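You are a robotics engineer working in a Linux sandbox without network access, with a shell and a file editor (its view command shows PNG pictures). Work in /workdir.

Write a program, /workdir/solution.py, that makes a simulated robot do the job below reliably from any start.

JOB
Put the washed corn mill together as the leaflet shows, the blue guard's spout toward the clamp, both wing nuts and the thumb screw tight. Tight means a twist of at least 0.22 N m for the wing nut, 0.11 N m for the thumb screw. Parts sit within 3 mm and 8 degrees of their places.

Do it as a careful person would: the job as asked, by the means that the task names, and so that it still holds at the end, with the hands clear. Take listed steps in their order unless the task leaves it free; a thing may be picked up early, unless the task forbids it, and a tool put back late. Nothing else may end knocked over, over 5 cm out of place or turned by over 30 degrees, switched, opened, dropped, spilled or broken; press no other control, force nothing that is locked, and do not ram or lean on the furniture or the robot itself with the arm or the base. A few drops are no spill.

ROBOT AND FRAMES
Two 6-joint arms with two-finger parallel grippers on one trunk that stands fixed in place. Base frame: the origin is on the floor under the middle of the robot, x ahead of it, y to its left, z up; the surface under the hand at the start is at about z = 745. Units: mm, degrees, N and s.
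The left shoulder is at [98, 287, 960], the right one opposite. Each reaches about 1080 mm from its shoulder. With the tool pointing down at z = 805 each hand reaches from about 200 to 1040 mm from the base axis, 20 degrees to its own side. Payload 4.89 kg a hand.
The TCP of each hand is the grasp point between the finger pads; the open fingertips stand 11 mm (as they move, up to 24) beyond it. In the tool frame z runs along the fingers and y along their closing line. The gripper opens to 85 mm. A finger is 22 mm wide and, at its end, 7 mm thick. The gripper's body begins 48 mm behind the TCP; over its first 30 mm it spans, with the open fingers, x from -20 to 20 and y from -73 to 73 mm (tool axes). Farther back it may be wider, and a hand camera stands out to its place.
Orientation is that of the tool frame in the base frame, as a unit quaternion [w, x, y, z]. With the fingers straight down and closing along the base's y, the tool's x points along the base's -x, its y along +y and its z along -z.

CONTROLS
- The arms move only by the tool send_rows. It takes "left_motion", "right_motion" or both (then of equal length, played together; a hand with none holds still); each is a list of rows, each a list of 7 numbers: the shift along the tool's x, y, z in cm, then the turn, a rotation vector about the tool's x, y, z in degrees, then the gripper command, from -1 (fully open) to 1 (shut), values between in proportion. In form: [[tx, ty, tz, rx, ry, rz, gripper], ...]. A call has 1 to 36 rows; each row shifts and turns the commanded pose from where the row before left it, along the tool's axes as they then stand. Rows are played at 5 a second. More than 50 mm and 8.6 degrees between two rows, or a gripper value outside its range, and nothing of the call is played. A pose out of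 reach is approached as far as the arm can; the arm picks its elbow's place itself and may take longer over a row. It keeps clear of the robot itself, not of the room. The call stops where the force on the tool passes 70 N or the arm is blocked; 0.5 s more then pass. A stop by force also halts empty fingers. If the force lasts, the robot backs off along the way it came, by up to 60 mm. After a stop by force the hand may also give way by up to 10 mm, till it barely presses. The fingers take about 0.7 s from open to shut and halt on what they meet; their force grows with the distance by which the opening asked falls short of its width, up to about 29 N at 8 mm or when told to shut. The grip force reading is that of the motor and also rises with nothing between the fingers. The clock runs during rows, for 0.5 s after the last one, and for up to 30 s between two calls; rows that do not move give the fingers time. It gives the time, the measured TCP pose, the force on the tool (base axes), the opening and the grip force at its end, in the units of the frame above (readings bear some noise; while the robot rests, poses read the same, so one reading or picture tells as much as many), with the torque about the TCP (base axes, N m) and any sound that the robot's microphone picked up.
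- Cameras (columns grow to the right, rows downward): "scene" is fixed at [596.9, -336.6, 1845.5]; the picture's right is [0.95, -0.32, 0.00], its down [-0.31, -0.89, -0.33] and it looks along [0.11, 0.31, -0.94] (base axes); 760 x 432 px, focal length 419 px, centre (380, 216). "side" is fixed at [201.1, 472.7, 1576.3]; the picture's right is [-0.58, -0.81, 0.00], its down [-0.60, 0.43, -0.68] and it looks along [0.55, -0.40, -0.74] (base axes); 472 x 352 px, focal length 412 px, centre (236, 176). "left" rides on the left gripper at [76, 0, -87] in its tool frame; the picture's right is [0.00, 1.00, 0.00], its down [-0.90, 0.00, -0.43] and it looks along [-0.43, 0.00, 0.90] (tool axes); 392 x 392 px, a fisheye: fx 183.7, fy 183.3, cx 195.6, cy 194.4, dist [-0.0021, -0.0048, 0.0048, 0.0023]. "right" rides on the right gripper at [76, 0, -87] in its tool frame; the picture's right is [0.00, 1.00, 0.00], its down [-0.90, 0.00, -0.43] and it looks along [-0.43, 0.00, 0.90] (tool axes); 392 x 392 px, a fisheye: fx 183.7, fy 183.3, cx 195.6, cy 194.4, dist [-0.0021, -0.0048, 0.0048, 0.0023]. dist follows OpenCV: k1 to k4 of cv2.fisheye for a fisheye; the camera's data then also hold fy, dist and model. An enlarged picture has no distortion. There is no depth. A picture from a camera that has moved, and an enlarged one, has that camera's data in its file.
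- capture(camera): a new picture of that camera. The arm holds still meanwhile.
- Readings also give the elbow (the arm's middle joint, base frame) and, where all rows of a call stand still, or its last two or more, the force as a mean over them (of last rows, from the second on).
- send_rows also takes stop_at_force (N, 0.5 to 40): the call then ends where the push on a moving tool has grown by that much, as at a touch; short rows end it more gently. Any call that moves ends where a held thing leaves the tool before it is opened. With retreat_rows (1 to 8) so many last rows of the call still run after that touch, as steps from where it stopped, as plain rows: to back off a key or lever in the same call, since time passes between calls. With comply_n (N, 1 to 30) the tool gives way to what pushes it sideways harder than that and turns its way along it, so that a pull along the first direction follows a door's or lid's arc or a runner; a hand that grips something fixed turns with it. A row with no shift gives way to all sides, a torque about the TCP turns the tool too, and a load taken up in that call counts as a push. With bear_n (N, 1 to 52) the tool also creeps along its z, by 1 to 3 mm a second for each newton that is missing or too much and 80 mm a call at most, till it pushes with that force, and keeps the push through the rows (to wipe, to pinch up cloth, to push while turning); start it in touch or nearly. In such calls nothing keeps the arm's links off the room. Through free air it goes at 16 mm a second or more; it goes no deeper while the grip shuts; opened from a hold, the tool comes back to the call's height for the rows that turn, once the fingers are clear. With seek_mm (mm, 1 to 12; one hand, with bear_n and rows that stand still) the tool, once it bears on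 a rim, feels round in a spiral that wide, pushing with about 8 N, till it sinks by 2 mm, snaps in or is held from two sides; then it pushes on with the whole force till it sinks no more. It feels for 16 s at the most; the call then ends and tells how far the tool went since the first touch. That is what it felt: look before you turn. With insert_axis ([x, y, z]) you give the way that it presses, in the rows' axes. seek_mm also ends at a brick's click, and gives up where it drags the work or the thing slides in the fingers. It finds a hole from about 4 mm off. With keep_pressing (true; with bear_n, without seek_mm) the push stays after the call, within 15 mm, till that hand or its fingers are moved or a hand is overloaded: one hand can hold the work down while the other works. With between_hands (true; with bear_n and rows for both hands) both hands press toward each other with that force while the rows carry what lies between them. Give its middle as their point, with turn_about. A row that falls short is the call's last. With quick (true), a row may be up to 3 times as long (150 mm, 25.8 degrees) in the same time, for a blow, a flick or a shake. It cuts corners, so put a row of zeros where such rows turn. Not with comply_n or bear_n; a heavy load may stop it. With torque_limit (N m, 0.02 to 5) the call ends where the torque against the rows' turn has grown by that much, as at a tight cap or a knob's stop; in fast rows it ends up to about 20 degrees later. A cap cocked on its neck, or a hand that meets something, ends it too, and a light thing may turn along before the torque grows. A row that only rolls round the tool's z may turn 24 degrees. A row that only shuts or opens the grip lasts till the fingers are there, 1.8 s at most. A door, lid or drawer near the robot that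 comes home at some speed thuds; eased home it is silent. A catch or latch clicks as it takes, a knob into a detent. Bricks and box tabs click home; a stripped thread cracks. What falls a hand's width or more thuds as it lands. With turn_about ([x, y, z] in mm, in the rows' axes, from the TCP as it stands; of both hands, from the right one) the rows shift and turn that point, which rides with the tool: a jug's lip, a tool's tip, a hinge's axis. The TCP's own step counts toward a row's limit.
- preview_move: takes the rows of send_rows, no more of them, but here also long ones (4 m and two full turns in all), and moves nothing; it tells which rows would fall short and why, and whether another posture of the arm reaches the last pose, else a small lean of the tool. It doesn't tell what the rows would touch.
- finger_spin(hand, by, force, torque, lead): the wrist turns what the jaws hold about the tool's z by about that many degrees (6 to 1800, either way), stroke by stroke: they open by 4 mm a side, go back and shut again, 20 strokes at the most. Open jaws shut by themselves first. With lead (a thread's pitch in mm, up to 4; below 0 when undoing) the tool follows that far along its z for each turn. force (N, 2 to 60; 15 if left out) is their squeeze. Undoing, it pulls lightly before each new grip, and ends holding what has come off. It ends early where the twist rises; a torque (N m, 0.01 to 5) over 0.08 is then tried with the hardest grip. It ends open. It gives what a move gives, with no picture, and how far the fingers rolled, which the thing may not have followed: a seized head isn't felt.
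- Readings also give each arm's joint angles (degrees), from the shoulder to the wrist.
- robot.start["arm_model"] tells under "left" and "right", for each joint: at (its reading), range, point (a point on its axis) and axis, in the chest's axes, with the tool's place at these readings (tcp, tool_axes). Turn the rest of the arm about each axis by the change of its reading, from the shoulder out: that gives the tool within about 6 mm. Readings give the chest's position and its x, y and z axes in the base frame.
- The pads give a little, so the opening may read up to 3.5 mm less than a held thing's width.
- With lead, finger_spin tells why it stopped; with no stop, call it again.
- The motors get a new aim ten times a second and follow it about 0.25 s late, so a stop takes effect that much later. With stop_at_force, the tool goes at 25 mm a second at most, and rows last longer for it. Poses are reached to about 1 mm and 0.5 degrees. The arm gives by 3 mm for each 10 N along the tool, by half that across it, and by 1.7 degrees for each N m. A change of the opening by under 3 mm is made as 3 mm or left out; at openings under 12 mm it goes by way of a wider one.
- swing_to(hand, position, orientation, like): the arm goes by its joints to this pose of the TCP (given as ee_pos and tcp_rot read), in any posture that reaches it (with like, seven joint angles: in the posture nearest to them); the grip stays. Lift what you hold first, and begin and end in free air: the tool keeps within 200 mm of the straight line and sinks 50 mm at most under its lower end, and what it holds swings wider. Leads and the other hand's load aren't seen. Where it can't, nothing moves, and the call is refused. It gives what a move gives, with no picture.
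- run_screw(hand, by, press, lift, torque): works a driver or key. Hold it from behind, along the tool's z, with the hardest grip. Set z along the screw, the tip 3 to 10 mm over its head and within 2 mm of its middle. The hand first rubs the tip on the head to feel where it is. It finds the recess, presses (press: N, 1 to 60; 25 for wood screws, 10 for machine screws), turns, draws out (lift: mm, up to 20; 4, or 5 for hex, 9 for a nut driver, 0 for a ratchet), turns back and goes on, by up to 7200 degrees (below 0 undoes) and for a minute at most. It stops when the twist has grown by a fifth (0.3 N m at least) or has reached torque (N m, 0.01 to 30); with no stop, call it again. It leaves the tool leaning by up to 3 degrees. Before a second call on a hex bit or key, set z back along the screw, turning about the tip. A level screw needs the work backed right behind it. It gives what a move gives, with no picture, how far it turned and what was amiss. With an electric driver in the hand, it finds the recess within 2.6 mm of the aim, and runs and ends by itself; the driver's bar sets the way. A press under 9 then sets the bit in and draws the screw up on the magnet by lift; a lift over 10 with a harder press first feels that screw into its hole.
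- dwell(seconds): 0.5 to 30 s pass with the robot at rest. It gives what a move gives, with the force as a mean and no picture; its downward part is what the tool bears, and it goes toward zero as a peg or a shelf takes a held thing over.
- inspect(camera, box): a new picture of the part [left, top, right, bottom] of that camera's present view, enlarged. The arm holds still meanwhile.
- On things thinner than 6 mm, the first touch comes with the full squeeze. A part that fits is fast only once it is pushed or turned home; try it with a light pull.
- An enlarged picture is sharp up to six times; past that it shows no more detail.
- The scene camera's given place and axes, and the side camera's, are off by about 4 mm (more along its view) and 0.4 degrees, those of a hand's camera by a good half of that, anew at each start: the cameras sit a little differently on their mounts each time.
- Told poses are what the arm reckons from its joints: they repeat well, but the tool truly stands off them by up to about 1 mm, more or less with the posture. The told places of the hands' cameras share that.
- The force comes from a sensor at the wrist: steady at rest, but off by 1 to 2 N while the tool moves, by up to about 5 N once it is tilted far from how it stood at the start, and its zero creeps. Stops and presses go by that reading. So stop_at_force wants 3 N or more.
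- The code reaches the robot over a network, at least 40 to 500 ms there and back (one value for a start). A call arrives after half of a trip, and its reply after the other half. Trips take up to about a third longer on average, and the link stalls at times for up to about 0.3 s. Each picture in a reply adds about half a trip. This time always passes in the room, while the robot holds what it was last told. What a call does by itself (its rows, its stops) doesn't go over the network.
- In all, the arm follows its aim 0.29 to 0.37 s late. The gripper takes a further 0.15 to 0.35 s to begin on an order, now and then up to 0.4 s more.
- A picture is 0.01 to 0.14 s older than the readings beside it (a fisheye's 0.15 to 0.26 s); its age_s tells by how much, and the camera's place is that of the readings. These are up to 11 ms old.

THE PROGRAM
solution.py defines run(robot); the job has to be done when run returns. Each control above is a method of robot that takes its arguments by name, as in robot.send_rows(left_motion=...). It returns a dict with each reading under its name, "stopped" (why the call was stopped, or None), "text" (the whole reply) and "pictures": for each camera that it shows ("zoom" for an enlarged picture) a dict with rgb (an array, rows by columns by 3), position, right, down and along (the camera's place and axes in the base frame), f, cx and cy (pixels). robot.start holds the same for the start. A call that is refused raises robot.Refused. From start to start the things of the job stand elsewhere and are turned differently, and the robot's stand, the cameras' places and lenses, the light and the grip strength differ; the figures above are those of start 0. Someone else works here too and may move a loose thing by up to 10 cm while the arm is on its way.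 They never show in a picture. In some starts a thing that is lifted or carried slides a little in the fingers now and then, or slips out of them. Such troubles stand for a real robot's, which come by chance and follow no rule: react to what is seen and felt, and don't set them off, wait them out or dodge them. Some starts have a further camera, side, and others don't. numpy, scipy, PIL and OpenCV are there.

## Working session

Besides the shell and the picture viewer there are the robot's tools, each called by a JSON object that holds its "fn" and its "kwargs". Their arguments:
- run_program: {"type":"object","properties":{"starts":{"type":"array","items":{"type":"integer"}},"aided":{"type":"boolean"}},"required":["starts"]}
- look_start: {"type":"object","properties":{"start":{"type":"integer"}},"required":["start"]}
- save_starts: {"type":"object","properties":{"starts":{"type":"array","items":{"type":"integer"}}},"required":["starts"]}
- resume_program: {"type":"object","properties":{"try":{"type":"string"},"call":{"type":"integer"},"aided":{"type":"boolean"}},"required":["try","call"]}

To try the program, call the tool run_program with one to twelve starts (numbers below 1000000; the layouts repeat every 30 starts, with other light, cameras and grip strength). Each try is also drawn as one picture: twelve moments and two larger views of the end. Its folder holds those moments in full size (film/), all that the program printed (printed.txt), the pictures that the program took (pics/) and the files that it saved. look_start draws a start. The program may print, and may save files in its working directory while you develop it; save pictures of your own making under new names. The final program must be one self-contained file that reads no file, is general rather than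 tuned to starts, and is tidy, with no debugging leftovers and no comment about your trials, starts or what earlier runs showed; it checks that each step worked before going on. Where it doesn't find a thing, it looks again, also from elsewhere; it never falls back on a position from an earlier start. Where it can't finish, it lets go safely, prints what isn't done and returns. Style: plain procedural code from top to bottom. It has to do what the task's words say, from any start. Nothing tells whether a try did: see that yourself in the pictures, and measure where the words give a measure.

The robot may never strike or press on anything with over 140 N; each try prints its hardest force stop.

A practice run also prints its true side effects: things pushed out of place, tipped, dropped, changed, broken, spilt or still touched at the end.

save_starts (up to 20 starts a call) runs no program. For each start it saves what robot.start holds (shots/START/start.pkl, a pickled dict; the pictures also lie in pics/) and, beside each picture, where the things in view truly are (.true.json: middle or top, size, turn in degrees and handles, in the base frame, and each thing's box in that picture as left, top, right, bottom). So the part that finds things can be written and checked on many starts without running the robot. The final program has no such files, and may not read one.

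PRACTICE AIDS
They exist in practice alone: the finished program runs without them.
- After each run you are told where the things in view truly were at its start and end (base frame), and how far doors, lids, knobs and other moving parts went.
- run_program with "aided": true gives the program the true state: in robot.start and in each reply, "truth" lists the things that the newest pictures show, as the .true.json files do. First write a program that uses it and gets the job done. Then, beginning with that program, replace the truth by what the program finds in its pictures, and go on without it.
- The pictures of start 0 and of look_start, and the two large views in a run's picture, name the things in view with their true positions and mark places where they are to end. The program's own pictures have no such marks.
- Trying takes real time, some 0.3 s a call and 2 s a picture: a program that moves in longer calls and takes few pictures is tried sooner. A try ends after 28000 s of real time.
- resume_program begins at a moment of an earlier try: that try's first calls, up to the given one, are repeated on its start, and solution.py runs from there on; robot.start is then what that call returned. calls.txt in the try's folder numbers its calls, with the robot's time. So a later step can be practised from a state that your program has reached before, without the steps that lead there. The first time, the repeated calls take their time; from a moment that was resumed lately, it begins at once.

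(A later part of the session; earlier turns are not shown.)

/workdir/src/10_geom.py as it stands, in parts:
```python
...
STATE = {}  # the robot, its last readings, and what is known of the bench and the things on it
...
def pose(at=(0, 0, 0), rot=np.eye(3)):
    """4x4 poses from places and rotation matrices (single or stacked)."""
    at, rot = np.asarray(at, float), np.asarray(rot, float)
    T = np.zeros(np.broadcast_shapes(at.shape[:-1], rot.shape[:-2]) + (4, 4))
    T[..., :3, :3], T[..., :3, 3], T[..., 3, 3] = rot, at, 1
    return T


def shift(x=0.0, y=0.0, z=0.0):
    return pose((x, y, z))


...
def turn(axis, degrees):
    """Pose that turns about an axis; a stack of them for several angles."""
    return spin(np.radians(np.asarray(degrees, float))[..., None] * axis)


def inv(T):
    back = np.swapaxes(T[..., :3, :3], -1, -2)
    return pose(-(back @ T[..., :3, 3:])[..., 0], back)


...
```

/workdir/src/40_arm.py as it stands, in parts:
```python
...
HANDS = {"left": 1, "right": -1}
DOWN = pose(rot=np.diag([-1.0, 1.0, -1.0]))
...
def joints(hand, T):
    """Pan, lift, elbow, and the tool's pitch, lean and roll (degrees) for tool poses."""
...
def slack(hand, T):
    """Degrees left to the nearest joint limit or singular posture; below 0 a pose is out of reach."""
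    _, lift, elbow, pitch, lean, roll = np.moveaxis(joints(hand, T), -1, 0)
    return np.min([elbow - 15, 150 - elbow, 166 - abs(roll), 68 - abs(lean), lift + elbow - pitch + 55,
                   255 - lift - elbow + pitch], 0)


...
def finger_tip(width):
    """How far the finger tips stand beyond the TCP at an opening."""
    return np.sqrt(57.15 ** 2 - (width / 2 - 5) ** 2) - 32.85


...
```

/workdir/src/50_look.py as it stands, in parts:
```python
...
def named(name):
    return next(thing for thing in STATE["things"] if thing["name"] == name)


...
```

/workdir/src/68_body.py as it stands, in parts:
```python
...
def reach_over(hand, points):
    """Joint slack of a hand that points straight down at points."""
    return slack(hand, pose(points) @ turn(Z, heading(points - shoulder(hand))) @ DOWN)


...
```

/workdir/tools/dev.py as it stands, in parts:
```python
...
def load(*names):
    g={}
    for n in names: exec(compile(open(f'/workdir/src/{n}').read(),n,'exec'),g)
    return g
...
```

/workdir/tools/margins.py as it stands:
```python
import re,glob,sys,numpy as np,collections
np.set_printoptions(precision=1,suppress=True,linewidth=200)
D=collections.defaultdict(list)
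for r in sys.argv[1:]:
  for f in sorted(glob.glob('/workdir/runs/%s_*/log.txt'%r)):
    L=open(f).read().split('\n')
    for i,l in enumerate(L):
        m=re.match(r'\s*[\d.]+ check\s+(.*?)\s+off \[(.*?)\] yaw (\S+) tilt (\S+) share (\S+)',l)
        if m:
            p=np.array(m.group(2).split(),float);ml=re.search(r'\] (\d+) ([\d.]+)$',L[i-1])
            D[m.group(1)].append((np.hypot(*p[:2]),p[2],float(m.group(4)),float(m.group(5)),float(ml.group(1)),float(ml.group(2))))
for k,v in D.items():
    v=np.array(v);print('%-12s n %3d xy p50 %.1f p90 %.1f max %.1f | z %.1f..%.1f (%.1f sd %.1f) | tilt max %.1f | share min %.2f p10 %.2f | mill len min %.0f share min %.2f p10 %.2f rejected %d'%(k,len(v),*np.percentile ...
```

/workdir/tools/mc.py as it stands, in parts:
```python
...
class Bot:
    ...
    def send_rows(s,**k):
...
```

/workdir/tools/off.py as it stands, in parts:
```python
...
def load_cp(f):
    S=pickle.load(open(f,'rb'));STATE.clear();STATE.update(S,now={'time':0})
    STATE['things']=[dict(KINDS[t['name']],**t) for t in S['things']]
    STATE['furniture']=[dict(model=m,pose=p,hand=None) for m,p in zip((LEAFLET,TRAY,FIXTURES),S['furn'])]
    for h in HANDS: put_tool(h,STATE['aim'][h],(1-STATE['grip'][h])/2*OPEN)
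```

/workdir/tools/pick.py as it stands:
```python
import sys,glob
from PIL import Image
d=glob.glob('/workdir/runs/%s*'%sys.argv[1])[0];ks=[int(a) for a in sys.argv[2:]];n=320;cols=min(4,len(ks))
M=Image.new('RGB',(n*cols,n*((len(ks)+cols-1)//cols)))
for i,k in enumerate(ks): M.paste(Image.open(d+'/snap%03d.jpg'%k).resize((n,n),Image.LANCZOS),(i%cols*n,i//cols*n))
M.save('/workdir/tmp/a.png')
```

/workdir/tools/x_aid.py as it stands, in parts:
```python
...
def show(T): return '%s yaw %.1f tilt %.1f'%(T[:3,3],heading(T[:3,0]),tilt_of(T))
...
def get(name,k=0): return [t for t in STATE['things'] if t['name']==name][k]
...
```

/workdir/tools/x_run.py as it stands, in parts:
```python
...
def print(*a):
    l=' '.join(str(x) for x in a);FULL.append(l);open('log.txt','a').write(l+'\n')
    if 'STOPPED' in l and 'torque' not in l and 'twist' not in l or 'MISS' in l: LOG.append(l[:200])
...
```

{"fn": "run_program", "kwargs": {"starts": [90,94,95,100,103,108]}}

```text
start 90: the program ran to its end; ended at 1642 s after 820 calls; force stops 0; side effects: none; picture: runs/051_start90/film.png
truly, at the start (base frame, mm): mill body middle [804.0, -9.0, 826.0], turned -15.0 degrees; auger middle [1050.0, -290.0, 759.0], turned 179.0 degrees; ring burr middle [795.0, 394.0, 757.0], turned 165.0 degrees; hub burr middle [862.0, 310.0, 763.0], turned 92.0 degrees; meal guard middle [854.0, 175.0, 765.0], turned -171.0 degrees; thrust ring middle [841.0, -461.0, 757.0], turned -143.0 degrees; mill spring middle [879.0, -374.0, 761.0], turned 174.0 degrees; thrust cup middle [775.0, -170.0, 760.0], turned -173.0 degrees; mill yoke middle [930.0, 270.0, 779.0], turned 0.0 degrees; spacer sleeve middle [638.0, 327.0, 753.0], turned 91.0 degrees; fibre washer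 middle [705.0, 230.0, 766.0], turned -90.0 degrees; spacer sleeve middle [703.0, 331.0, 769.0], turned -115.0 degrees; fibre washer middle [705.0, 170.0, 766.0], turned -90.0 degrees; mill hopper middle [730.0, -279.0, 796.0], turned 90.0 degrees; wing nut middle [876.0, 375.0, 764.0], turned -144.0 degrees; wing nut middle [1010.0, 231.0, 755.0], turned 42.0 degrees
truly, at the end (base frame, mm): mill body middle [742.0, 6.0, 826.0], turned -30.0 degrees; auger middle [784.0, -17.0, 824.0], turned 89.0 degrees; ring burr middle [783.0, -17.0, 843.0], turned 150.0 degrees; hub burr middle [784.0, -17.0, 857.0], turned 89.0 degrees; meal guard middle [775.0, -13.0, 850.0], turned -29.0 degrees; thrust ring middle [783.0, -16.0, 870.0], turned -69.0 degrees; mill spring middle [782.0, -16.0, 880.0], turned -173.0 degrees; thrust cup middle [784.0, -17.0, 893.0], turned -153.0 degrees; mill yoke middle [784.0, -18.0, 894.0], turned -29.0 degrees; spacer sleeve middle [822.0, 51.0, 854.0], turned 93.0 degrees; fibre washer middle [822.0, 51.0, 881.0], turned -107.0 degrees; spacer sleeve middle [745.0, -85.0, 854.0], turned 125.0 degrees; fibre washer middle [744.0, -85.0, 881.0], turned -114.0 degrees; mill hopper middle [854.0, -57.0, 807.0], turned 86.0 degrees; wing nut middle [745.0, -85.0, 893.0], turned 128.0 degrees; wing nut middle [822.0, 50.0, 893.0], turned 23.0 degrees
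fitted 16 picks [1, 1, 1, 1, 1, 1, 1, 2, 1, 1, 1, 1, 1, 1, 1, 1, 1] t 1642.2 calls 820 cpu 343 wall 2008 in calls {'send_rows': 1189, 'inspect': 154, 'capture': 1}

start 94: the program ran to its end; ended at 1671 s after 923 calls; force stops 0; side effects: none; picture: runs/051_start94/film.png
truly, at the start (base frame, mm): mill body middle [880.0, -82.0, 826.0], turned 12.0 degrees; auger middle [871.0, -240.0, 769.0], turned 88.0 degrees; ring burr middle [789.0, 320.0, 758.0], turned 93.0 degrees; hub burr middle [835.0, 210.0, 763.0], turned -90.0 degrees; meal guard middle [876.0, 90.0, 765.0], turned 2.0 degrees; thrust ring middle [882.0, -471.0, 757.0], turned -157.0 degrees; mill spring middle [868.0, -397.0, 761.0], turned 52.0 degrees; thrust cup middle [1055.0, -355.0, 751.0], turned 3.0 degrees; mill yoke middle [980.0, 220.0, 779.0], turned 0.0 degrees; spacer sleeve middle [692.0, 339.0, 753.0], turned 87.0 degrees; fibre washer middle [755.0, 180.0, 766.0], turned -90.0 degrees; spacer sleeve middle [923.0, 349.0, 760.0], turned -13.0 degrees; fibre washer middle [755.0, 120.0, 766.0], turned -90.0 degrees; mill hopper middle [780.0, -329.0, 796.0], turned 90.0 degrees; wing nut middle [944.0, 280.0, 764.0], turned 82.0 degrees; wing nut middle [923.0, 174.0, 764.0], turned 176.0 degrees
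truly, at the end (base frame, mm): mill body middle [769.0, -73.0, 826.0], turned 120.0 degrees; auger middle [744.0, -32.0, 824.0], turned -21.0 degrees; ring burr middle [745.0, -31.0, 843.0], turned 60.0 degrees; hub burr middle [745.0, -31.0, 857.0], turned -111.0 degrees; meal guard middle [750.0, -40.0, 850.0], turned 119.0 degrees; thrust ring middle [745.0, -31.0, 870.0], turned -124.0 degrees; mill spring middle [746.0, -32.0, 880.0], turned 70.0 degrees; thrust cup middle [745.0, -31.0, 893.0], turned 92.0 degrees; mill yoke middle [744.0, -32.0, 894.0], turned -60.0 degrees; spacer sleeve middle [677.0, -71.0, 854.0], turned 121.0 degrees; fibre washer middle [677.0, -71.0, 881.0], turned -105.0 degrees; spacer sleeve middle [812.0, 8.0, 854.0], turned -40.0 degrees; fibre washer middle [812.0, 8.0, 881.0], turned -114.0 degrees; mill hopper middle [704.0, 39.0, 807.0], turned 13.0 degrees; wing nut middle [812.0, 8.0, 893.0], turned 129.0 degrees; wing nut middle [678.0, -71.0, 893.0], turned 128.0 degrees
   call 417 STOPPED stopped in row 13 (left hand): the held thing left the tool; the commanded pose is now the measured one
fitted 16 picks [1, 1, 1, 2, 1, 1, 1, 1, 1, 2, 1, 1, 2, 1, 3, 1, 1] t 1671.0 calls 923 cpu 398 wall 2112 in calls {'send_rows': 1243, 'inspect': 145, 'capture': 1}

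start 95: the program ran to its end; ended at 1800 s after 853 calls; force stops 0; side effects: none; picture: runs/051_start95/film.png
truly, at the start (base frame, mm): mill body middle [757.0, -101.0, 826.0], turned 57.0 degrees; auger middle [975.0, -378.0, 812.0], turned 90.0 degrees; ring burr middle [678.0, 316.0, 758.0], turned -155.0 degrees; hub burr middle [770.0, 282.0, 763.0], turned 119.0 degrees; meal guard middle [795.0, 115.0, 765.0], turned 180.0 degrees; thrust ring middle [785.0, -476.0, 757.0], turned 121.0 degrees; mill spring middle [917.0, -504.0, 761.0], turned -36.0 degrees; thrust cup middle [939.0, -243.0, 760.0], turned 30.0 degrees; mill yoke middle [955.0, 235.0, 779.0], turned 32.0 degrees; spacer sleeve middle [639.0, 235.0, 753.0], turned 90.0 degrees; fibre washer middle [705.0, 180.0, 766.0], turned -90.0 degrees; spacer sleeve middle [849.0, 223.0, 769.0], turned -87.0 degrees; fibre washer middle [705.0, 120.0, 766.0], turned -90.0 degrees; mill hopper middle [730.0, -329.0, 796.0], turned 90.0 degrees; wing nut middle [852.0, 303.0, 764.0], turned -67.0 degrees; wing nut middle [882.0, 105.0, 764.0], turned 45.0 degrees
truly, at the end (base frame, mm): mill body middle [750.0, -93.0, 826.0], turned 120.0 degrees; auger middle [727.0, -51.0, 824.0], turned 105.0 degrees; ring burr middle [726.0, -51.0, 843.0], turned 180.0 degrees; hub burr middle [727.0, -51.0, 857.0], turned 107.0 degrees; meal guard middle [731.0, -60.0, 850.0], turned 120.0 degrees; thrust ring middle [727.0, -51.0, 870.0], turned 91.0 degrees; mill spring middle [726.0, -50.0, 880.0], turned 23.0 degrees; thrust cup middle [726.0, -51.0, 893.0], turned 21.0 degrees; mill yoke middle [726.0, -51.0, 894.0], turned -60.0 degrees; spacer sleeve middle [659.0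, -90.0, 854.0], turned 64.0 degrees; fibre washer middle [659.0, -91.0, 881.0], turned -100.0 degrees; spacer sleeve middle [794.0, -12.0, 854.0], turned -110.0 degrees; fibre washer middle [793.0, -13.0, 881.0], turned 173.0 degrees; mill hopper middle [686.0, 19.0, 807.0], turned -134.0 degrees; wing nut middle [659.0, -90.0, 893.0], turned -51.0 degrees; wing nut middle [794.0, -12.0, 893.0], turned -36.0 degrees
fitted 16 picks [1, 1, 1, 1, 1, 1, 2, 1, 1, 1, 1, 1, 1, 1, 1, 1, 2] t 1799.7 calls 853 cpu 329 wall 2074 in calls {'send_rows': 1275, 'inspect': 166, 'capture': 1}

start 100: the program ran to its end; ended at 1489 s after 825 calls; force stops 0; side effects: none; picture: runs/051_start100/film.png
truly, at the start (base frame, mm): mill body middle [815.0, -2.0, 826.0], turned -90.0 degrees; auger middle [686.0, -94.0, 769.0], turned 158.0 degrees; ring burr middle [757.0, 375.0, 758.0], turned 1.0 degrees; hub burr middle [785.0, 293.0, 763.0], turned -13.0 degrees; meal guard middle [795.0, 165.0, 765.0], turned -180.0 degrees; thrust ring middle [855.0, -451.0, 757.0], turned -113.0 degrees; mill spring middle [760.0, -427.0, 761.0], turned 153.0 degrees; thrust cup middle [1023.0, -309.0, 751.0], turned 34.0 degrees; mill yoke middle [977.0, 286.0, 777.0], turned 117.0 degrees; spacer sleeve middle [885.0, 415.0, 753.0], turned -1.0 degrees; fibre washer middle [705.0, 230.0, 766.0], turned -90.0 degrees; spacer sleeve middle [688.0, 411.0, 753.0], turned -3.0 degrees; fibre washer middle [705.0, 170.0, 766.0], turned -90.0 degrees; mill hopper middle [730.0, -279.0, 796.0], turned 90.0 degrees; wing nut middle [813.0, 372.0, 764.0], turned -1.0 degrees; wing nut middle [922.0, 146.0, 764.0], turned 95.0 degrees
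truly, at the end (base frame, mm): mill body middle [843.0, -47.0, 826.0], turned 150.0 degrees; auger middle [801.0, -22.0, 824.0], turned 110.0 degrees; ring burr middle [801.0, -22.0, 843.0], turned -31.0 degrees; hub burr middle [801.0, -22.0, 857.0], turned -67.0 degrees; meal guard middle [809.0, -28.0, 850.0], turned 150.0 degrees; thrust ring middle [801.0, -22.0, 870.0], turned -58.0 degrees; mill spring middle [800.0, -23.0, 880.0], turned 178.0 degrees; thrust cup middle [801.0, -22.0, 893.0], turned 57.0 degrees; mill yoke middle [802.0, -22.0, 894.0], turned 150.0 degrees; spacer sleeve middle [762.0, -89.0, 854.0], turned -148.0 degrees; fibre washer middle [842.0, 45.0, 881.0], turned -98.0 degrees; spacer sleeve middle [841.0, 45.0, 854.0], turned -133.0 degrees; fibre washer middle [762.0, -90.0, 881.0], turned -116.0 degrees; mill hopper middle [731.0, 18.0, 807.0], turned -60.0 degrees; wing nut middle [762.0, -90.0, 893.0], turned -51.0 degrees; wing nut middle [841.0, 45.0, 893.0], turned 141.0 degrees
   call 247 STOPPED stopped in row 2 (right hand): the held thing left the tool; the commanded pose is now the measured one
fitted 16 picks [1, 1, 1, 1, 1, 1, 1, 1, 1, 1, 1, 1, 1, 2, 1, 1, 1] t 1489.2 calls 825 cpu 316 wall 1880 in calls {'send_rows': 1123, 'inspect': 132, 'capture': 1}

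start 103: the program ran to its end; ended at 1732 s after 834 calls; force stops 0; side effects: none; picture: runs/051_start103/film.png
truly, at the start (base frame, mm): mill body middle [738.0, -195.0, 826.0], turned -163.0 degrees; auger middle [980.0, -494.0, 812.0], turned 3.0 degrees; ring burr middle [660.0, 188.0, 757.0], turned 51.0 degrees; hub burr middle [763.0, 179.0, 763.0], turned -12.0 degrees; meal guard middle [818.0, 19.0, 765.0], turned 179.0 degrees; thrust ring middle [748.0, -536.0, 757.0], turned -49.0 degrees; mill spring middle [897.0, -514.0, 761.0], turned -42.0 degrees; thrust cup middle [1023.0, -449.0, 751.0], turned 92.0 degrees; mill yoke middle [930.0, 120.0, 779.0], turned 0.0 degrees; spacer sleeve middle [808.0, 270.0, 753.0], turned 9.0 degrees; fibre washer middle [705.0, 80.0, 766.0], turned -90.0 degrees; spacer sleeve middle [839.0, 210.0, 769.0], turned -84.0 degrees; fibre washer middle [705.0, 20.0, 766.0], turned -90.0 degrees; mill hopper middle [730.0, -429.0, 796.0], turned 90.0 degrees; wing nut middle [870.0, 154.0, 764.0], turned 109.0 degrees; wing nut middle [1043.0, 80.0, 755.0], turned 27.0 degrees
truly, at the end (base frame, mm): mill body middle [733.0, -187.0, 826.0], turned 135.0 degrees; auger middle [699.0, -154.0, 824.0], turned 13.0 degrees; ring burr middle [699.0, -154.0, 843.0], turned 15.0 degrees; hub burr middle [699.0, -154.0, 857.0], turned -76.0 degrees; meal guard middle [706.0, -160.0, 850.0], turned 135.0 degrees; thrust ring middle [699.0, -154.0, 870.0], turned -7.0 degrees; mill spring middle [698.0, -154.0, 880.0], turned -65.0 degrees; thrust cup middle [698.0, -153.0, 893.0], turned 78.0 degrees; mill yoke middle [699.0, -154.0, 894.0], turned -46.0 degrees; spacer sleeve middle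 [755.0, -98.0, 854.0], turned 73.0 degrees; fibre washer middle [643.0, -209.0, 881.0], turned -118.0 degrees; spacer sleeve middle [643.0, -208.0, 854.0], turned -104.0 degrees; fibre washer middle [754.0, -99.0, 881.0], turned -90.0 degrees; mill hopper middle [642.0, -95.0, 807.0], turned 29.0 degrees; wing nut middle [643.0, -208.0, 893.0], turned 110.0 degrees; wing nut middle [754.0, -98.0, 893.0], turned 39.0 degrees
fitted 16 picks [1, 1, 1, 1, 1, 1, 1, 1, 1, 1, 1, 1, 1, 1, 2, 1, 1] t 1732.1 calls 834 cpu 323 wall 2075 in calls {'send_rows': 1285, 'inspect': 150, 'capture': 1}

start 108: the program ran to its end; ended at 1444 s after 816 calls; force stops 0; side effects: none; picture: runs/051_start108/film.png
truly, at the start (base frame, mm): mill body middle [791.0, -59.0, 826.0], turned -8.0 degrees; auger middle [1010.0, -370.0, 812.0], turned -151.0 degrees; ring burr middle [789.0, 313.0, 758.0], turned -90.0 degrees; hub burr middle [789.0, 223.0, 763.0], turned -90.0 degrees; meal guard middle [799.0, 127.0, 765.0], turned 180.0 degrees; thrust ring middle [853.0, -398.0, 757.0], turned 165.0 degrees; mill spring middle [747.0, -450.0, 761.0], turned 71.0 degrees; thrust cup middle [898.0, -226.0, 760.0], turned 10.0 degrees; mill yoke middle [973.0, 287.0, 777.0], turned 11.0 degrees; spacer sleeve middle [686.0, 349.0, 769.0], turned -30.0 degrees; fibre washer middle [709.0, 193.0, 766.0], turned -90.0 degrees; spacer sleeve middle [872.0, 295.0, 769.0], turned 10.0 degrees; fibre washer middle [709.0, 133.0, 766.0], turned -90.0 degrees; mill hopper middle [732.0, -317.0, 796.0], turned 90.0 degrees; wing nut middle [865.0, 345.0, 764.0], turned 154.0 degrees; wing nut middle [874.0, 166.0, 764.0], turned 42.0 degrees
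truly, at the end (base frame, mm): mill body middle [744.0, 6.0, 826.0], turned -31.0 degrees; auger middle [786.0, -19.0, 824.0], turned -153.0 degrees; ring burr middle [785.0, -18.0, 843.0], turned -91.0 degrees; hub burr middle [786.0, -18.0, 857.0], turned -154.0 degrees; meal guard middle [776.0, -14.0, 850.0], turned -31.0 degrees; thrust ring middle [785.0, -18.0, 870.0], turned -157.0 degrees; mill spring middle [785.0, -18.0, 880.0], turned 113.0 degrees; thrust cup middle [785.0, -19.0, 893.0], turned 26.0 degrees; mill yoke middle [786.0, -19.0, 894.0], turned -31.0 degrees; spacer sleeve middle [826.0, 49.0, 854.0], turned -39.0 degrees; fibre washer middle [826.0, 48.0, 881.0], turned -92.0 degrees; spacer sleeve middle [745.0, -85.0, 854.0], turned -11.0 degrees; fibre washer middle [745.0, -85.0, 881.0], turned -111.0 degrees; mill hopper middle [855.0, -60.0, 807.0], turned 73.0 degrees; wing nut middle [826.0, 48.0, 893.0], turned 140.0 degrees; wing nut middle [745.0, -85.0, 893.0], turned -41.0 degrees
fitted 16 picks [1, 1, 1, 1, 1, 1, 1, 2, 1, 1, 1, 1, 1, 1, 1, 1, 1] t 1444.2 calls 816 cpu 329 wall 1843 in calls {'send_rows': 1071, 'inspect': 127, 'capture': 1}
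```

```bash
cd /workdir; ls runs | tail -8; ./py tools/odd.py 051 | cut -c1-190 | head -70; ./py tools/margins.py 051 | tail -14
```

```text
050_start79
050_start88
051_start100
051_start103
051_start108
051_start90
051_start94
051_start95
== 051_start100
  00 245.9 slid [-0.86 -0.13 2.73] [1.47 -4.56 1.75] 0.56 True
  04 call 247 STOPPED stopped in row 2 (right hand): the held thing left the tool; the commanded pose is now the measured one
  12 815.0 locate wing nut [806.32 380.95 752.82] yaw -150.1 tilt 36.9 moved [0.22 8.93 -4.06] [13.1 34.8 23.2] share 0.08 2 snap 96
  tight 12/13:0.41 12/13:0.41 11/11:0.2
== 051_start103
  15 1686.1 probe 1 height 24.8 [632.1, -87.8, 818.3] F [-1.3, -0.2, 0.3] M [0.01, -0.12, -0.05] open 35.7 |
  15 1694.7 probe 2 height 0.5 [648.6, -105.6, 821.6] F [-1.4, -0.1, -2.6] M [-0.05, -0.09, -0.07] open 35.7 |
  tight 12/13:0.45 12/13:0.39 12/11:0.2
== 051_start108
  tight 12/13:0.41 12/13:0.43 11/11:0.18
== 051_start90
  01 327.2 locate ring burr [795.51 406.69 764.1 ] yaw 12.8 tilt 157.1 moved [1.03 9.84 2.03] [153.5 79.1 -25.5] share 0.04 2 snap 12
  08 703.8 slid [-1.84 -0.29 2.51] [-0.03 2.32 0. ] 0.80 True
  09 775.4 probe 1 height 0.3 [785.0, -16.5, 931.7] F [-0.1, -0.3, -2.3] M [0.06, 0.03, -0.02] open 24.8 |
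  tight 12/13:0.41 12/13:0.37 12/11:0.2
== 051_start94
  08 call 417 STOPPED stopped in row 13 (left hand): the held thing left the tool; the commanded pose is now the measured one
  08 728.5 check sleeve off [-3.19 5.42 22.83] yaw -23.3 tilt 6.4 share 0.25 2 snap 78
  08 759.0 check sleeve off [-4.13 3.12 22.38] yaw -11.2 tilt 0.0 share 0.24 2 snap 82
  13 1146.9 centre wing nut moved [-1.87 -0.87 -0.21] [0. 0. 0.] share 0.00 1 snap 124
  13 1156.4 locate wing nut [944.74 278.41 755.55] yaw -90.1 tilt 0.0 moved [1.65 -1.83 1.7 ] [0. 0. -172.6] share 0.01 2 snap 125
  14 1424.8 check thumb screw off [0.67 -0.51 6.91] yaw -20.8 tilt 0.0 share 0.66 2 snap 145
  14 1440.6 check thumb screw off [0.35 -0.78 6.41] yaw -21.5 tilt 0.0 share 0.61 2 snap 149
  tight 12/13:0.41 12/13:0.39 12/11:0.2
== 051_start95
  05 627.3 slid [-0.46 0.52 7.62] [-2.28 -5.96 -10.27] 0.65 True
  11 946.1 slid [-1.45 0.08 3.01] [-0.03 -12.13 0.04] 0.55 True
  11 950.0 slid [1.47 -0.07 -3.35] [-0.03 12.24 -0.01] 0.81 True
  11 954.1 slid [-1.79 -0.29 3.73] [-0.01 -12.64 -0.03] 0.56 True
  tight 12/13:0.42 12/13:0.4 12/11:0.19
auger        n   6 xy p50 0.7 p90 0.8 max 0.9 | z -0.2..0.6 (0.1 sd 0.3) | tilt max 0.0 | share min 0.57 p10 0.57 | mill len min 1389 share min 0.55 p10 0.57 rejected 0
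ring burr    n   6 xy p50 0.5 p90 0.6 max 0.6 | z 0.0..0.2 (0.1 sd 0.1) | tilt max 0.0 | share min 0.60 p10 0.60 | mill len min 1231 share min 0.54 p10 0.55 rejected 0
hub burr     n   6 xy p50 0.7 p90 1.1 max 1.1 | z 0.4..1.0 (0.8 sd 0.2) | tilt max 0.0 | share min 0.58 p10 0.59 | mill len min 931 share min 0.51 p10 0.52 rejected 0
guard        n   6 xy p50 0.7 p90 0.8 max 0.8 | z 0.1..1.2 (0.3 sd 0.2) | tilt max 0.0 | share min 0.66 p10 0.69 | mill len min 1258 share min 0.53 p10 0.55 rejected 0
thrust ring  n   6 xy p50 0.9 p90 1.3 max 1.4 | z 0.1..0.9 (0.4 sd 0.3) | tilt max 0.0 | share min 0.65 p10 0.66 | mill len min 375 share min 0.52 p10 0.54 rejected 0
spring       n   6 xy p50 1.3 p90 1.8 max 2.0 | z -0.1..1.0 (0.7 sd 0.4) | tilt max 0.0 | share min 0.53 p10 0.53 | mill len min 300 share min 0.57 p10 0.57 rejected 0
cup          n   6 xy p50 0.9 p90 1.3 max 1.5 | z 0.2..1.5 (0.4 sd 0.3) | tilt max 0.0 | share min 0.72 p10 0.74 | mill len min 436 share min 0.55 p10 0.57 rejected 0
sleeve       n  14 xy p50 0.4 p90 3.8 max 6.3 | z -0.8..22.8 (-0.1 sd 0.4) | tilt max 6.4 | share min 0.24 p10 0.38 | mill len min 397 share min 0.45 p10 0.48 rejected 0
yoke         n   6 xy p50 0.6 p90 1.0 max 1.1 | z -0.7..1.2 (0.9 sd 0.4) | tilt max 0.0 | share min 0.62 p10 0.63 | mill len min 1805 share min 0.55 p10 0.55 rejected 0
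washer       n  12 xy p50 0.7 p90 1.0 max 1.3 | z -0.4..1.1 (0.7 sd 0.4) | tilt max 0.0 | share min 0.65 p10 0.69 | mill len min 255 share min 0.46 p10 0.50 rejected 0
wing nut     n  24 xy p50 0.2 p90 0.6 max 1.0 | z -1.6..1.0 (0.1 sd 0.8) | tilt max 0.0 | share min 0.54 p10 0.60 | mill len min 169 share min 0.46 p10 0.48 rejected 0
thumb screw  n  14 xy p50 0.7 p90 0.9 max 1.1 | z -1.8..6.9 (-0.3 sd 0.8) | tilt max 0.0 | share min 0.55 p10 0.55 | mill len min 295 share min 0.51 p10 0.54 rejected 0
hopper       n   6 xy p50 0.7 p90 0.9 max 1.0 | z 0.1..0.8 (0.6 sd 0.2) | tilt max 4.6 | share min 0.72 p10 0.72 | mill len min 519 share min 0.45 p10 0.53 rejected 0
```

```bash
cd /workdir; awk '$1+0>=1320' runs/051_start94/log.txt | cut -c1-210 | head -50; echo; sed -n '/^ *13[0-9][0-9]/,$p' runs/051_start94/log.txt | grep -v stroke | cut -c1-210 | head -50
```

```text
1346.0 tight   12 13 [ 0.   -0.06  0.14  0.16  0.18  0.18  0.14  0.08  0.06  0.02 -0.02 -0.05  0.22  0.26  0.29  0.32  0.36  0.39] 0.0
1354.5 mill    [0.29 0.44 0.24] [0.  0.  0.1] 637 0.50
1354.5 check   wing nut  off [-0.08  0.06 -0.05] yaw 27.2 tilt 0.0 share 0.65 2 snap 135
1354.5 FITTED 13 wing nut
1372.1 locate  thumb screw [ 959.44 -398.87  767.67] yaw -48.8 tilt 104.3 moved [-0.03  0.16 -0.54] [ 0.  -1.3  0.3] share 0.69 2 snap 137
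1372.1 plan    thumb screw right pick [ 928.93 -425.38  781.01] yaw -138.4 tilt 150.7 place [756.09 -51.11 945.23] yaw 120.5 tilt 105.0 wide 53 53 cost 8.5
1378.0 centre  thumb screw  moved [-0.1  -0.57 -0.27] [0. 0. 0.] share 0.63 1 snap 139
   1382.2 shut off [ 0.28 -0.15  0.69] want 31.2 [929.0, -426.0, 780.0] F [0.0, -1.9, -1.5] M [0.25, -0.12, 0.14] open 32.0 | 
1382.2 held    [-0.76  0.15  0.  ] [-1.81  0.05 -0.94] shown [ 0.15 -0.05  0.07] [-0.67  1.52 -0.11] 0.71
1390.8 centre  yoke  moved [-1.92 -0.4  -0.37] [0. 0. 0.] share 0.58 1 snap 141
   1395.8 probe 0 height 0.2 [724.6, -21.4, 945.9] F [2.2, 0.9, 3.3] M [-0.31, 0.06, 0.05] open 32.0 | 
1403.2 mill    [-1.55  0.6   0.12] [0.  0.  0.2] 1060 0.51
1403.2 check   thumb screw  off [-0.21 -0.63 -0.91] yaw 0.6 tilt 0.0 share 0.62 2 snap 142
1412.6 centre  thumb screw  moved [ 0.03 -0.92 -0.01] [0. 0. 0.] share 0.42 1 snap 144
1424.8 mill    [ 1.32  0.05 -0.22] [0. 0. 0.] 631 0.54
1424.8 check   thumb screw  off [ 0.67 -0.51  6.91] yaw -20.8 tilt 0.0 share 0.66 2 snap 145
1434.6 locate  body [744.27 -30.77 754.11] yaw 120.3 tilt 0.0 moved [ 0.15  0.06 -0.24] [0. 0. 0.] share 0.58 2 snap 147
1440.6 mill    [ 0.   -0.61  0.58] [ 0.   0.  -0.3] 874 0.57
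1440.6 check   thumb screw  off [ 0.35 -0.78  6.41] yaw -21.5 tilt 0.0 share 0.61 2 snap 149
1448.3 centre  thumb screw  moved [-0.07  0.55  0.08] [0. 0. 0.] share 0.70 1 snap 151
1455.5 stroke  0 z 959.6 open 5.2 [0.02]
1464.5 stroke  1 z 959.5 open 4.8 [0.02]
1473.5 stroke  2 z 959.4 open 5.2 [0.]
1482.1 stroke  3 z 959.1 open 4.8 [0.01]
1490.3 stroke  4 z 959.3 open 5.2 [0.02]
1498.3 stroke  5 z 959.2 open 4.8 [0.01]
1507.0 stroke  6 z 959.2 open 5.2 [0.02]
1519.8 stroke  7 z 959.1 open 4.8 [0.03]
1532.2 stroke  8 z 960.7 open 5.2 [0.01]
1544.5 stroke  9 z 961.1 open 4.8 [0.03]
1556.9 stroke  10 z 962.2 open 5.2 [0.03]
1570.4 stroke  11 z 962.7 open 4.8 [0.02]
1582.4 tight   12 11 [ 0.   -0.15  0.18  0.2 ] 0.03
1590.2 mill    [ 0.12  0.83 -1.92] [0.  0.  0.2] 501 0.62
1590.2 check   thumb screw  off [ 0.75 -0.5   0.6 ] yaw 0.5 tilt 0.0 share 0.63 2 snap 152
1590.2 FITTED 14 thumb screw
1603.5 locate  hopper [ 779.18 -281.2   797.57] yaw -0.2 tilt 91.3 moved [-0.61  0.03  0.02] [ 0.1 -3.5 -0.1] share 0.74 2 snap 154
1603.5 plan    hopper right pick [ 778.83 -318.46  809.17] yaw -89.8 tilt 178.7 place [705.84  27.42 819.88] yaw 120.3 tilt 157.9 wide 58 58 cost 3.9
1611.7 centre  hopper  moved [0.77 0.34 0.06] [0. 0. 0.] share 0.72 1 snap 156
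   1615.9 shut off [ 0.09 -0.81  0.13] want 35.8 [780.4, -318.2, 809.1] F [-0.3, 0.3, -0.6] M [-0.05, -0.09, 0.05] open 35.5 | 
1615.9 held    [0.79 0.15 0.  ] [-11.8   -0.    -0.08] shown [-0.15  0.01  1.17] [-3.1  -0.1  -0.04] 0.75
1627.2 centre  body  moved [ 0.23 -0.76  0.38] [ 0.   0.  -1.1] share 0.56 1 snap 158
   1634.0 probe 0 height 0.6 [708.3, 27.8, 820.9] F [-2.5, 3.1, -2.0] M [0.11, -0.14, 0.13] open 35.5 | 
1661.1 mill    [ 0.24 -0.03 -1.12] [ 0.   0.  -0.1] 819 0.63
1661.1 check   hopper  off [-0.2   0.95  0.39] yaw 4.2 tilt 3.2 share 0.79 2 snap 159
1661.1 FITTED 15 hopper

   call 753 STOPPED stopped in row 18 (left hand): the torque grew by the amount asked; the commanded pose is now the measured one
   call 764 STOPPED stopped in row 3 (left hand): the torque grew by the amount asked; the commanded pose is now the measured one
1346.0 tight   12 13 [ 0.   -0.06  0.14  0.16  0.18  0.18  0.14  0.08  0.06  0.02 -0.02 -0.05  0.22  0.26  0.29  0.32  0.36  0.39] 0.0
1354.5 mill    [0.29 0.44 0.24] [0.  0.  0.1] 637 0.50
1354.5 check   wing nut  off [-0.08  0.06 -0.05] yaw 27.2 tilt 0.0 share 0.65 2 snap 135
1354.5 FITTED 13 wing nut
CHECKPOINT 14 call 779 t 1359.7
1372.1 locate  thumb screw [ 959.44 -398.87  767.67] yaw -48.8 tilt 104.3 moved [-0.03  0.16 -0.54] [ 0.  -1.3  0.3] share 0.69 2 snap 137
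1372.1 plan    thumb screw right pick [ 928.93 -425.38  781.01] yaw -138.4 tilt 150.7 place [756.09 -51.11 945.23] yaw 120.5 tilt 105.0 wide 53 53 cost 8.5
1378.0 centre  thumb screw  moved [-0.1  -0.57 -0.27] [0. 0. 0.] share 0.63 1 snap 139
   1382.2 shut off [ 0.28 -0.15  0.69] want 31.2 [929.0, -426.0, 780.0] F [0.0, -1.9, -1.5] M [0.25, -0.12, 0.14] open 32.0 | 
1382.2 held    [-0.76  0.15  0.  ] [-1.81  0.05 -0.94] shown [ 0.15 -0.05  0.07] [-0.67  1.52 -0.11] 0.71
1390.8 centre  yoke  moved [-1.92 -0.4  -0.37] [0. 0. 0.] share 0.58 1 snap 141
   1395.8 probe 0 height 0.2 [724.6, -21.4, 945.9] F [2.2, 0.9, 3.3] M [-0.31, 0.06, 0.05] open 32.0 | 
1403.2 mill    [-1.55  0.6   0.12] [0.  0.  0.2] 1060 0.51
1403.2 check   thumb screw  off [-0.21 -0.63 -0.91] yaw 0.6 tilt 0.0 share 0.62 2 snap 142
1412.6 centre  thumb screw  moved [ 0.03 -0.92 -0.01] [0. 0. 0.] share 0.42 1 snap 144
1424.8 mill    [ 1.32  0.05 -0.22] [0. 0. 0.] 631 0.54
1424.8 check   thumb screw  off [ 0.67 -0.51  6.91] yaw -20.8 tilt 0.0 share 0.66 2 snap 145
1434.6 locate  body [744.27 -30.77 754.11] yaw 120.3 tilt 0.0 moved [ 0.15  0.06 -0.24] [0. 0. 0.] share 0.58 2 snap 147
1440.6 mill    [ 0.   -0.61  0.58] [ 0.   0.  -0.3] 874 0.57
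1440.6 check   thumb screw  off [ 0.35 -0.78  6.41] yaw -21.5 tilt 0.0 share 0.61 2 snap 149
1448.3 centre  thumb screw  moved [-0.07  0.55  0.08] [0. 0. 0.] share 0.70 1 snap 151
   call 878 STOPPED stopped in row 8 (right hand): the torque grew by the amount asked; the commanded pose is now the measured one
1582.4 tight   12 11 [ 0.   -0.15  0.18  0.2 ] 0.03
1590.2 mill    [ 0.12  0.83 -1.92] [0.  0.  0.2] 501 0.62
1590.2 check   thumb screw  off [ 0.75 -0.5   0.6 ] yaw 0.5 tilt 0.0 share 0.63 2 snap 152
1590.2 FITTED 14 thumb screw
CHECKPOINT 15 call 889 t 1595.3
1603.5 locate  hopper [ 779.18 -281.2   797.57] yaw -0.2 tilt 91.3 moved [-0.61  0.03  0.02] [ 0.1 -3.5 -0.1] share 0.74 2 snap 154
1603.5 plan    hopper right pick [ 778.83 -318.46  809.17] yaw -89.8 tilt 178.7 place [705.84  27.42 819.88] yaw 120.3 tilt 157.9 wide 58 58 cost 3.9
1611.7 centre  hopper  moved [0.77 0.34 0.06] [0. 0. 0.] share 0.72 1 snap 156
   1615.9 shut off [ 0.09 -0.81  0.13] want 35.8 [780.4, -318.2, 809.1] F [-0.3, 0.3, -0.6] M [-0.05, -0.09, 0.05] open 35.5 | 
1615.9 held    [0.79 0.15 0.  ] [-11.8   -0.    -0.08] shown [-0.15  0.01  1.17] [-3.1  -0.1  -0.04] 0.75
1627.2 centre  body  moved [ 0.23 -0.76  0.38] [ 0.   0.  -1.1] share 0.56 1 snap 158
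   1634.0 probe 0 height 0.6 [708.3, 27.8, 820.9] F [-2.5, 3.1, -2.0] M [0.11, -0.14, 0.13] open 35.5 | 
1661.1 mill    [ 0.24 -0.03 -1.12] [ 0.   0.  -0.1] 819 0.63
1661.1 check   hopper  off [-0.2   0.95  0.39] yaw 4.2 tilt 3.2 share 0.79 2 snap 159
1661.1 FITTED 15 hopper
```

```bash
cd /workdir; grep -nE "^ *(79[0-9]|80[0-9]|81[0-9]|82[0-5])\b" runs/051_start94/calls.txt | cut -c1-220 | tail -28; ./py tools/pick.py 051_start94 142 143 144 145 146 151; ls runs/051_start94/pics | tail -30 | head -10
```

```text
798:798 1395.8 s send_rows
799:799 1397.2 s send_rows
800:800 1398.2 s send_rows
801:801 1399.8 s send_rows
802:802 1401.3 s send_rows
803:803 1401.4 s inspect
804:804 1403.2 s send_rows
805:805 1403.2 s inspect
806:806 1410.2 s send_rows
807:807 1412.6 s send_rows
808:808 1412.7 s inspect
809:809 1416.6 s send_rows
810:810 1417.9 s send_rows
811:811 1418.8 s send_rows
812:812 1420.4 s send_rows
813:813 1421.8 s send_rows
814:814 1421.8 s inspect
815:815 1424.8 s send_rows
816:816 1424.9 s inspect
817:817 1431.7 s send_rows
818:818 1431.7 s inspect
819:819 1434.6 s send_rows
820:820 1434.6 s inspect
821:821 1437.7 s send_rows
822:822 1437.8 s inspect
823:823 1440.6 s send_rows
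824:824 1440.6 s inspect
825:825 1446.2 s send_rows
877_zoom.json
877_zoom.png
879_zoom.json
879_zoom.png
881_zoom.json
881_zoom.png
884_zoom.json
884_zoom.png
945_zoom.json
945_zoom.png
```

View /workdir/tmp/a.png

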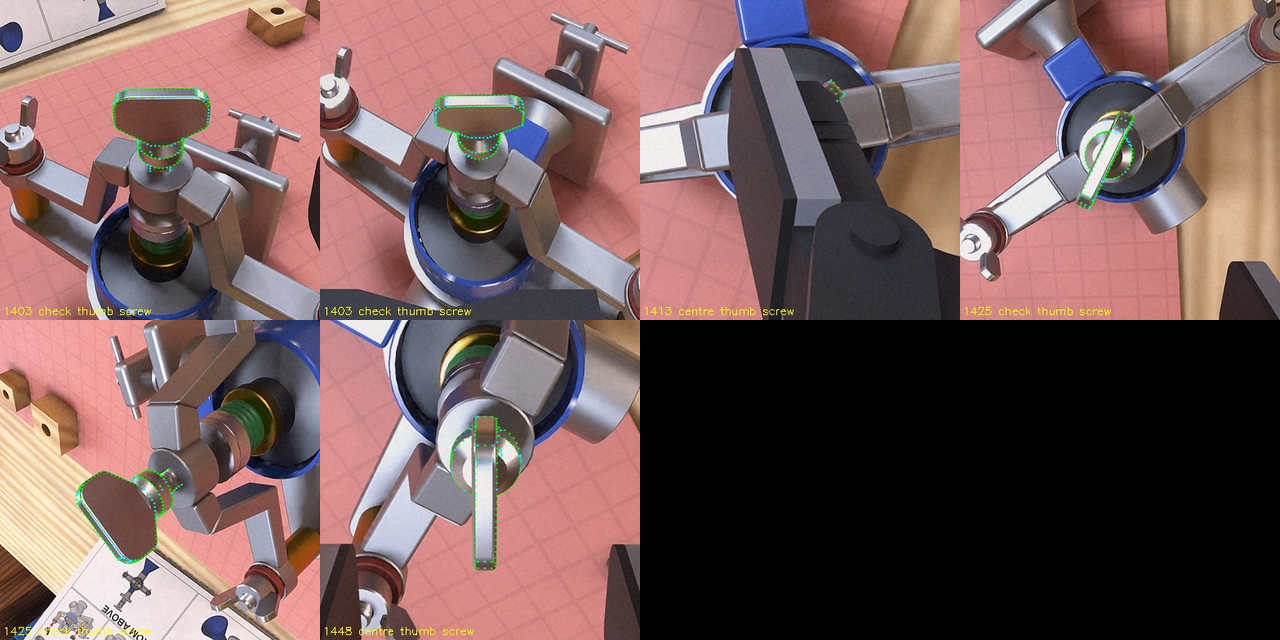

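```bash
cd /workdir; ls runs/051_start94/pics | tr '\n' ' ' | tail -c 900; echo; cat tools/callpics.py; cat tools/off.py; head -5 runs/051_start94/calls.txt; ls runs/051_start94 | grep -v snap
```

```text
zoom.png 750_zoom.json 750_zoom.png 752_zoom.json 752_zoom.png 755_zoom.json 755_zoom.png 832_zoom.json 832_zoom.png 834_zoom.json 834_zoom.png 838_zoom.json 838_zoom.png 840_zoom.json 840_zoom.png 843_zoom.json 843_zoom.png 847_zoom.json 847_zoom.png 849_zoom.json 849_zoom.png 851_zoom.json 851_zoom.png 852_zoom.json 852_zoom.png 859_zoom.json 859_zoom.png 861_zoom.json 861_zoom.png 864_zoom.json 864_zoom.png 871_zoom.json 871_zoom.png 873_zoom.json 873_zoom.png 875_zoom.json 875_zoom.png 877_zoom.json 877_zoom.png 879_zoom.json 879_zoom.png 881_zoom.json 881_zoom.png 884_zoom.json 884_zoom.png 945_zoom.json 945_zoom.png 947_zoom.json 947_zoom.png 950_zoom.json 950_zoom.png 952_zoom.json 952_zoom.png 955_zoom.json 955_zoom.png 959_zoom.json 959_zoom.png 961_zoom.json 961_zoom.png 963_zoom.json 963_zoom.png 965_zoom.json 965_zoom.png 979_zoom.json 979_zoom.png 982_zoom.json 982_zoom.png 
import sys,re,glob,cv2,numpy as np
run='/workdir/runs/'+sys.argv[1]
calls=[l.split() for l in open(run+'/calls.txt') if re.match(r'\d+ ',l)]
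nums=sorted(int(f.split('/')[-1].split('_')[0]) for f in glob.glob(run+'/pics/*_zoom.png'))
m=dict(zip([int(c[0]) for c in calls if c[3]=='inspect'],nums))
ims=[]
for a in sys.argv[2:]:
    im=cv2.resize(cv2.imread(run+'/pics/%03d_zoom.png'%m[int(a)]),(320,320));cv2.putText(im,a,(3,312),0,.5,(0,255,255),1);ims.append(im)
while len(ims)%4: ims.append(ims[0]*0)
cv2.imwrite('/workdir/tmp/a.png',np.vstack([np.hstack(ims[k:k+4]) for k in range(0,len(ims),4)]))
# offline: load src + harness with a checkpoint
import glob,pickle,sys
exec('\n\n'.join(open(f).read() for f in sorted(glob.glob('/workdir/src/*.py'))+['/workdir/tools/x_aid.py']))
def put_tool(h,T,opening=None):
    q=Rotation.from_matrix(T[:3,:3]).as_quat();STATE['now'][h+'_ee_pos']=T[:3,3].tolist();STATE['now'][h+'_tcp_rot']=[q[3],*q[:3]];STATE['aim'][h]=T
    if opening is not None: STATE['now'][h+'_opening']=opening
def load_cp(f):
    S=pickle.load(open(f,'rb'));STATE.clear();STATE.update(S,now={'time':0})
    STATE['things']=[dict(KINDS[t['name']],**t) for t in S['things']]
    STATE['furniture']=[dict(model=m,pose=p,hand=None) for m,p in zip((LEAFLET,TRAY,FIXTURES),S['furn'])]
    for h in HANDS: put_tool(h,STATE['aim'][h],(1-STATE['grip'][h])/2*OPEN)
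1 2.7 s send_rows
2 4.6 s send_rows
3 4.7 s inspect
4 6.3 s send_rows
5 7.4 s send_rows
calls.txt
cp_00.pkl
cp_01.pkl
cp_02.pkl
cp_03.pkl
cp_04.pkl
cp_05.pkl
cp_06.pkl
cp_07.pkl
cp_08.pkl
cp_09.pkl
cp_10.pkl
cp_11.pkl
cp_12.pkl
cp_13.pkl
cp_14.pkl
cp_15.pkl
cp_survey.pkl
film
film.png
log.txt
overview.pkl
pics
printed.txt
scanned.pkl
solution.py
```

```bash
cd /workdir; cat > tmp/q.py <<'E'
exec(open('/workdir/tools/off.py').read())
import re,json
run='/workdir/runs/051_start94'
load_cp(run+'/cp_14.pkl')
calls=[l.split() for l in open(run+'/calls.txt') if re.match(r'\d+ ',l)]
nums=sorted(int(f.split('/')[-1].split('_')[0]) for f in glob.glob(run+'/pics/*_zoom.png'))
m=dict(zip([int(c[0]) for c in calls if c[3]=='inspect'],nums))
for c in (803,805,808,814,816,822,824,827):
    if c in m:
        j=json.load(open(run+'/pics/%03d_zoom.json'%m[c]));print(c,{k:j[k] for k in j if k in('position','along','right','camera')})
b=named('body')['pose'];print(show(b))
G=shift(*b[:2,3],754+148+34+finger_tip(4.3))@turn(Z,120.9+np.array([0,180]))@DOWN
for h in HANDS:
    print(h,reach_over(h,G[0,:3,3]+45*Z),joints(h,G),[(shift(z=45)@g@STATE['lens'][h])[:3,3] for g in G])
E
./py tmp/q.py; ls runs/051_start94/film
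```

```text
803 {'position': [640.5, 29.3, 1064.1], 'right': [-0.4705, -0.8821, -0.0225], 'along': [0.6732, -0.3423, -0.6554]}
805 {'position': [645.0, 28.9, 1164.5], 'right': [-0.4721, -0.881, -0.031], 'along': [0.6678, -0.3344, -0.665]}
808 {'position': [740.5, -39.6, 1148.1], 'right': [-0.9085, -0.3414, -0.2411], 'along': [0.2796, -0.0674, -0.9577]}
814 {'position': [729.0, -49.9, 1101.6], 'right': [-0.9782, 0.0897, -0.1875], 'along': [0.2, 0.1611, -0.9665]}
816 {'position': [614.5, 44.2, 1025.6], 'right': [-0.107, 0.7312, -0.6738], 'along': [0.8639, -0.2671, -0.427]}
822 {'position': [744.4, -149.6, 1058.1], 'right': [-0.4978, 0.6438, 0.5812], 'along': [0.2111, 0.7399, -0.6388]}
824 {'position': [691.2, 23.2, 1087.7], 'right': [-0.3913, 0.8271, -0.4033], 'along': [0.5037, -0.1743, -0.8461]}
827 {'position': [704.4, -96.7, 1092.7], 'right': [-0.8644, 0.5027, -0.0013], 'along': [0.2175, 0.3716, -0.9026]}
[744.5  -31.39 754.35] yaw 120.1 tilt 0.0
left 26.184975548961823 [[-24.    48.61  47.07   0.    -0.   144.9 ]
 [-24.    48.61  47.07   0.    -0.   -35.1 ]] [array([ 783.77,  -96.81, 1091.63]), array([ 705.23,   34.03, 1091.63])]
right 37.098248942022025 [[ 19.78  42.97  57.13   0.    -0.   101.12]
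 [ 19.78  42.97  57.13   0.    -0.   -78.88]] [array([ 783.68,  -97.44, 1092.23]), array([ 705.32,   34.67, 1092.23])]
00_0s.png
01_35s.png
02_84s.png
03_144s.png
04_280s.png
05_395s.png
06_609s.png
07_841s.png
08_1037s.png
09_1214s.png
10_1494s.png
11_1671s.png
```

```bash
cd /workdir; cat >> tmp/q.py <<'E'
def tool_from(c,h):
    j=json.load(open(run+'/pics/%03d_zoom.json'%m[c]));print(j)
print(json.load(open(run+'/pics/%03d_zoom.json'%m[808])))
print(STATE['lens']['right'])
# start pose: facing of the placing tool, camera at 805's place
for c in (803,805,808,814,816):
    j=json.load(open(run+'/pics/%03d_zoom.json'%m[c]))
    R=np.array([j['right'],j['down'],j['along']]).T;T=pose(j['position'],R)@inv(STATE['lens']['right']);print(c,show(T),joints('right',T),slack('right',T))
E
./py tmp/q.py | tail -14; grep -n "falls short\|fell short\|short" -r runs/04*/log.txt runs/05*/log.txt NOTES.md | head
```

```text
left 26.184975548961823 [[-24.    48.61  47.07   0.    -0.   144.9 ]
 [-24.    48.61  47.07   0.    -0.   -35.1 ]] [array([ 783.77,  -96.81, 1091.63]), array([ 705.23,   34.03, 1091.63])]
right 37.098248942022025 [[ 19.78  42.97  57.13   0.    -0.   101.12]
 [ 19.78  42.97  57.13   0.    -0.   -78.88]] [array([ 783.68,  -97.44, 1092.23]), array([ 705.32,   34.67, 1092.23])]
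{'position': [740.5, -39.6, 1148.1], 'right': [-0.9085, -0.3414, -0.2411], 'down': [-0.3107, 0.9375, -0.1567], 'along': [0.2796, -0.0674, -0.9577], 'f': 998.2, 'cx': -45.7, 'cy': -24.3, 'age_s': 0.255}
[[  0.    -0.9   -0.43  76.8 ]
 [  1.     0.     0.     0.3 ]
 [ -0.    -0.43   0.9  -87.  ]
 [  0.     0.     0.     1.  ]]
803 [697.53   1.79 966.86] yaw -32.8 tilt 105.5 [ 39.57  51.39  83.12 -54.31 -62.7  146.06] 5.296904652686045
805 [ 701.27    2.62 1066.47] yaw -34.4 tilt 106.3 [ 39.35  42.64  81.26 -53.27 -62.09 144.71] 5.91062447064742
808 [ 762.1   -17.01 1036.34] yaw -78.9 tilt 142.9 [ 30.57  44.43  52.35  -6.93 -36.55  77.9 ] 31.448892471410048
814 [753.48  -0.54 999.46] yaw -98.2 tilt 161.5 [ 27.13  47.58  45.23  -0.8  -18.53  56.29] 30.227055876057555
816 [726.65  34.2  997.5 ] yaw -151.0 tilt 130.1 [ 37.68  45.44  63.26 -12.06 -48.78 -12.36] 19.224076691016997
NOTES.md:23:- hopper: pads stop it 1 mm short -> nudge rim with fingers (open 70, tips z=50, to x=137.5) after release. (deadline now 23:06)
```

```bash
cd /workdir; cp solution.py tmp/dev_051.py; cat > solution.py <<'E'
def run(robot):
    print("TEXT", robot.start["text"])
    print("STOPPED", robot.start.get("stopped"))
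    for k in range(3):
        r = robot.send_rows(right_motion=[[0, 0, 0, 0, 0, 0, 0.014]] * 3)
        print(k, r["time"], r["right_ee_pos"], r["right_tcp_rot"], r["right_joint angles"], r["stopped"])
        print(r["text"][:600])
E
```

```text
(no output)
```

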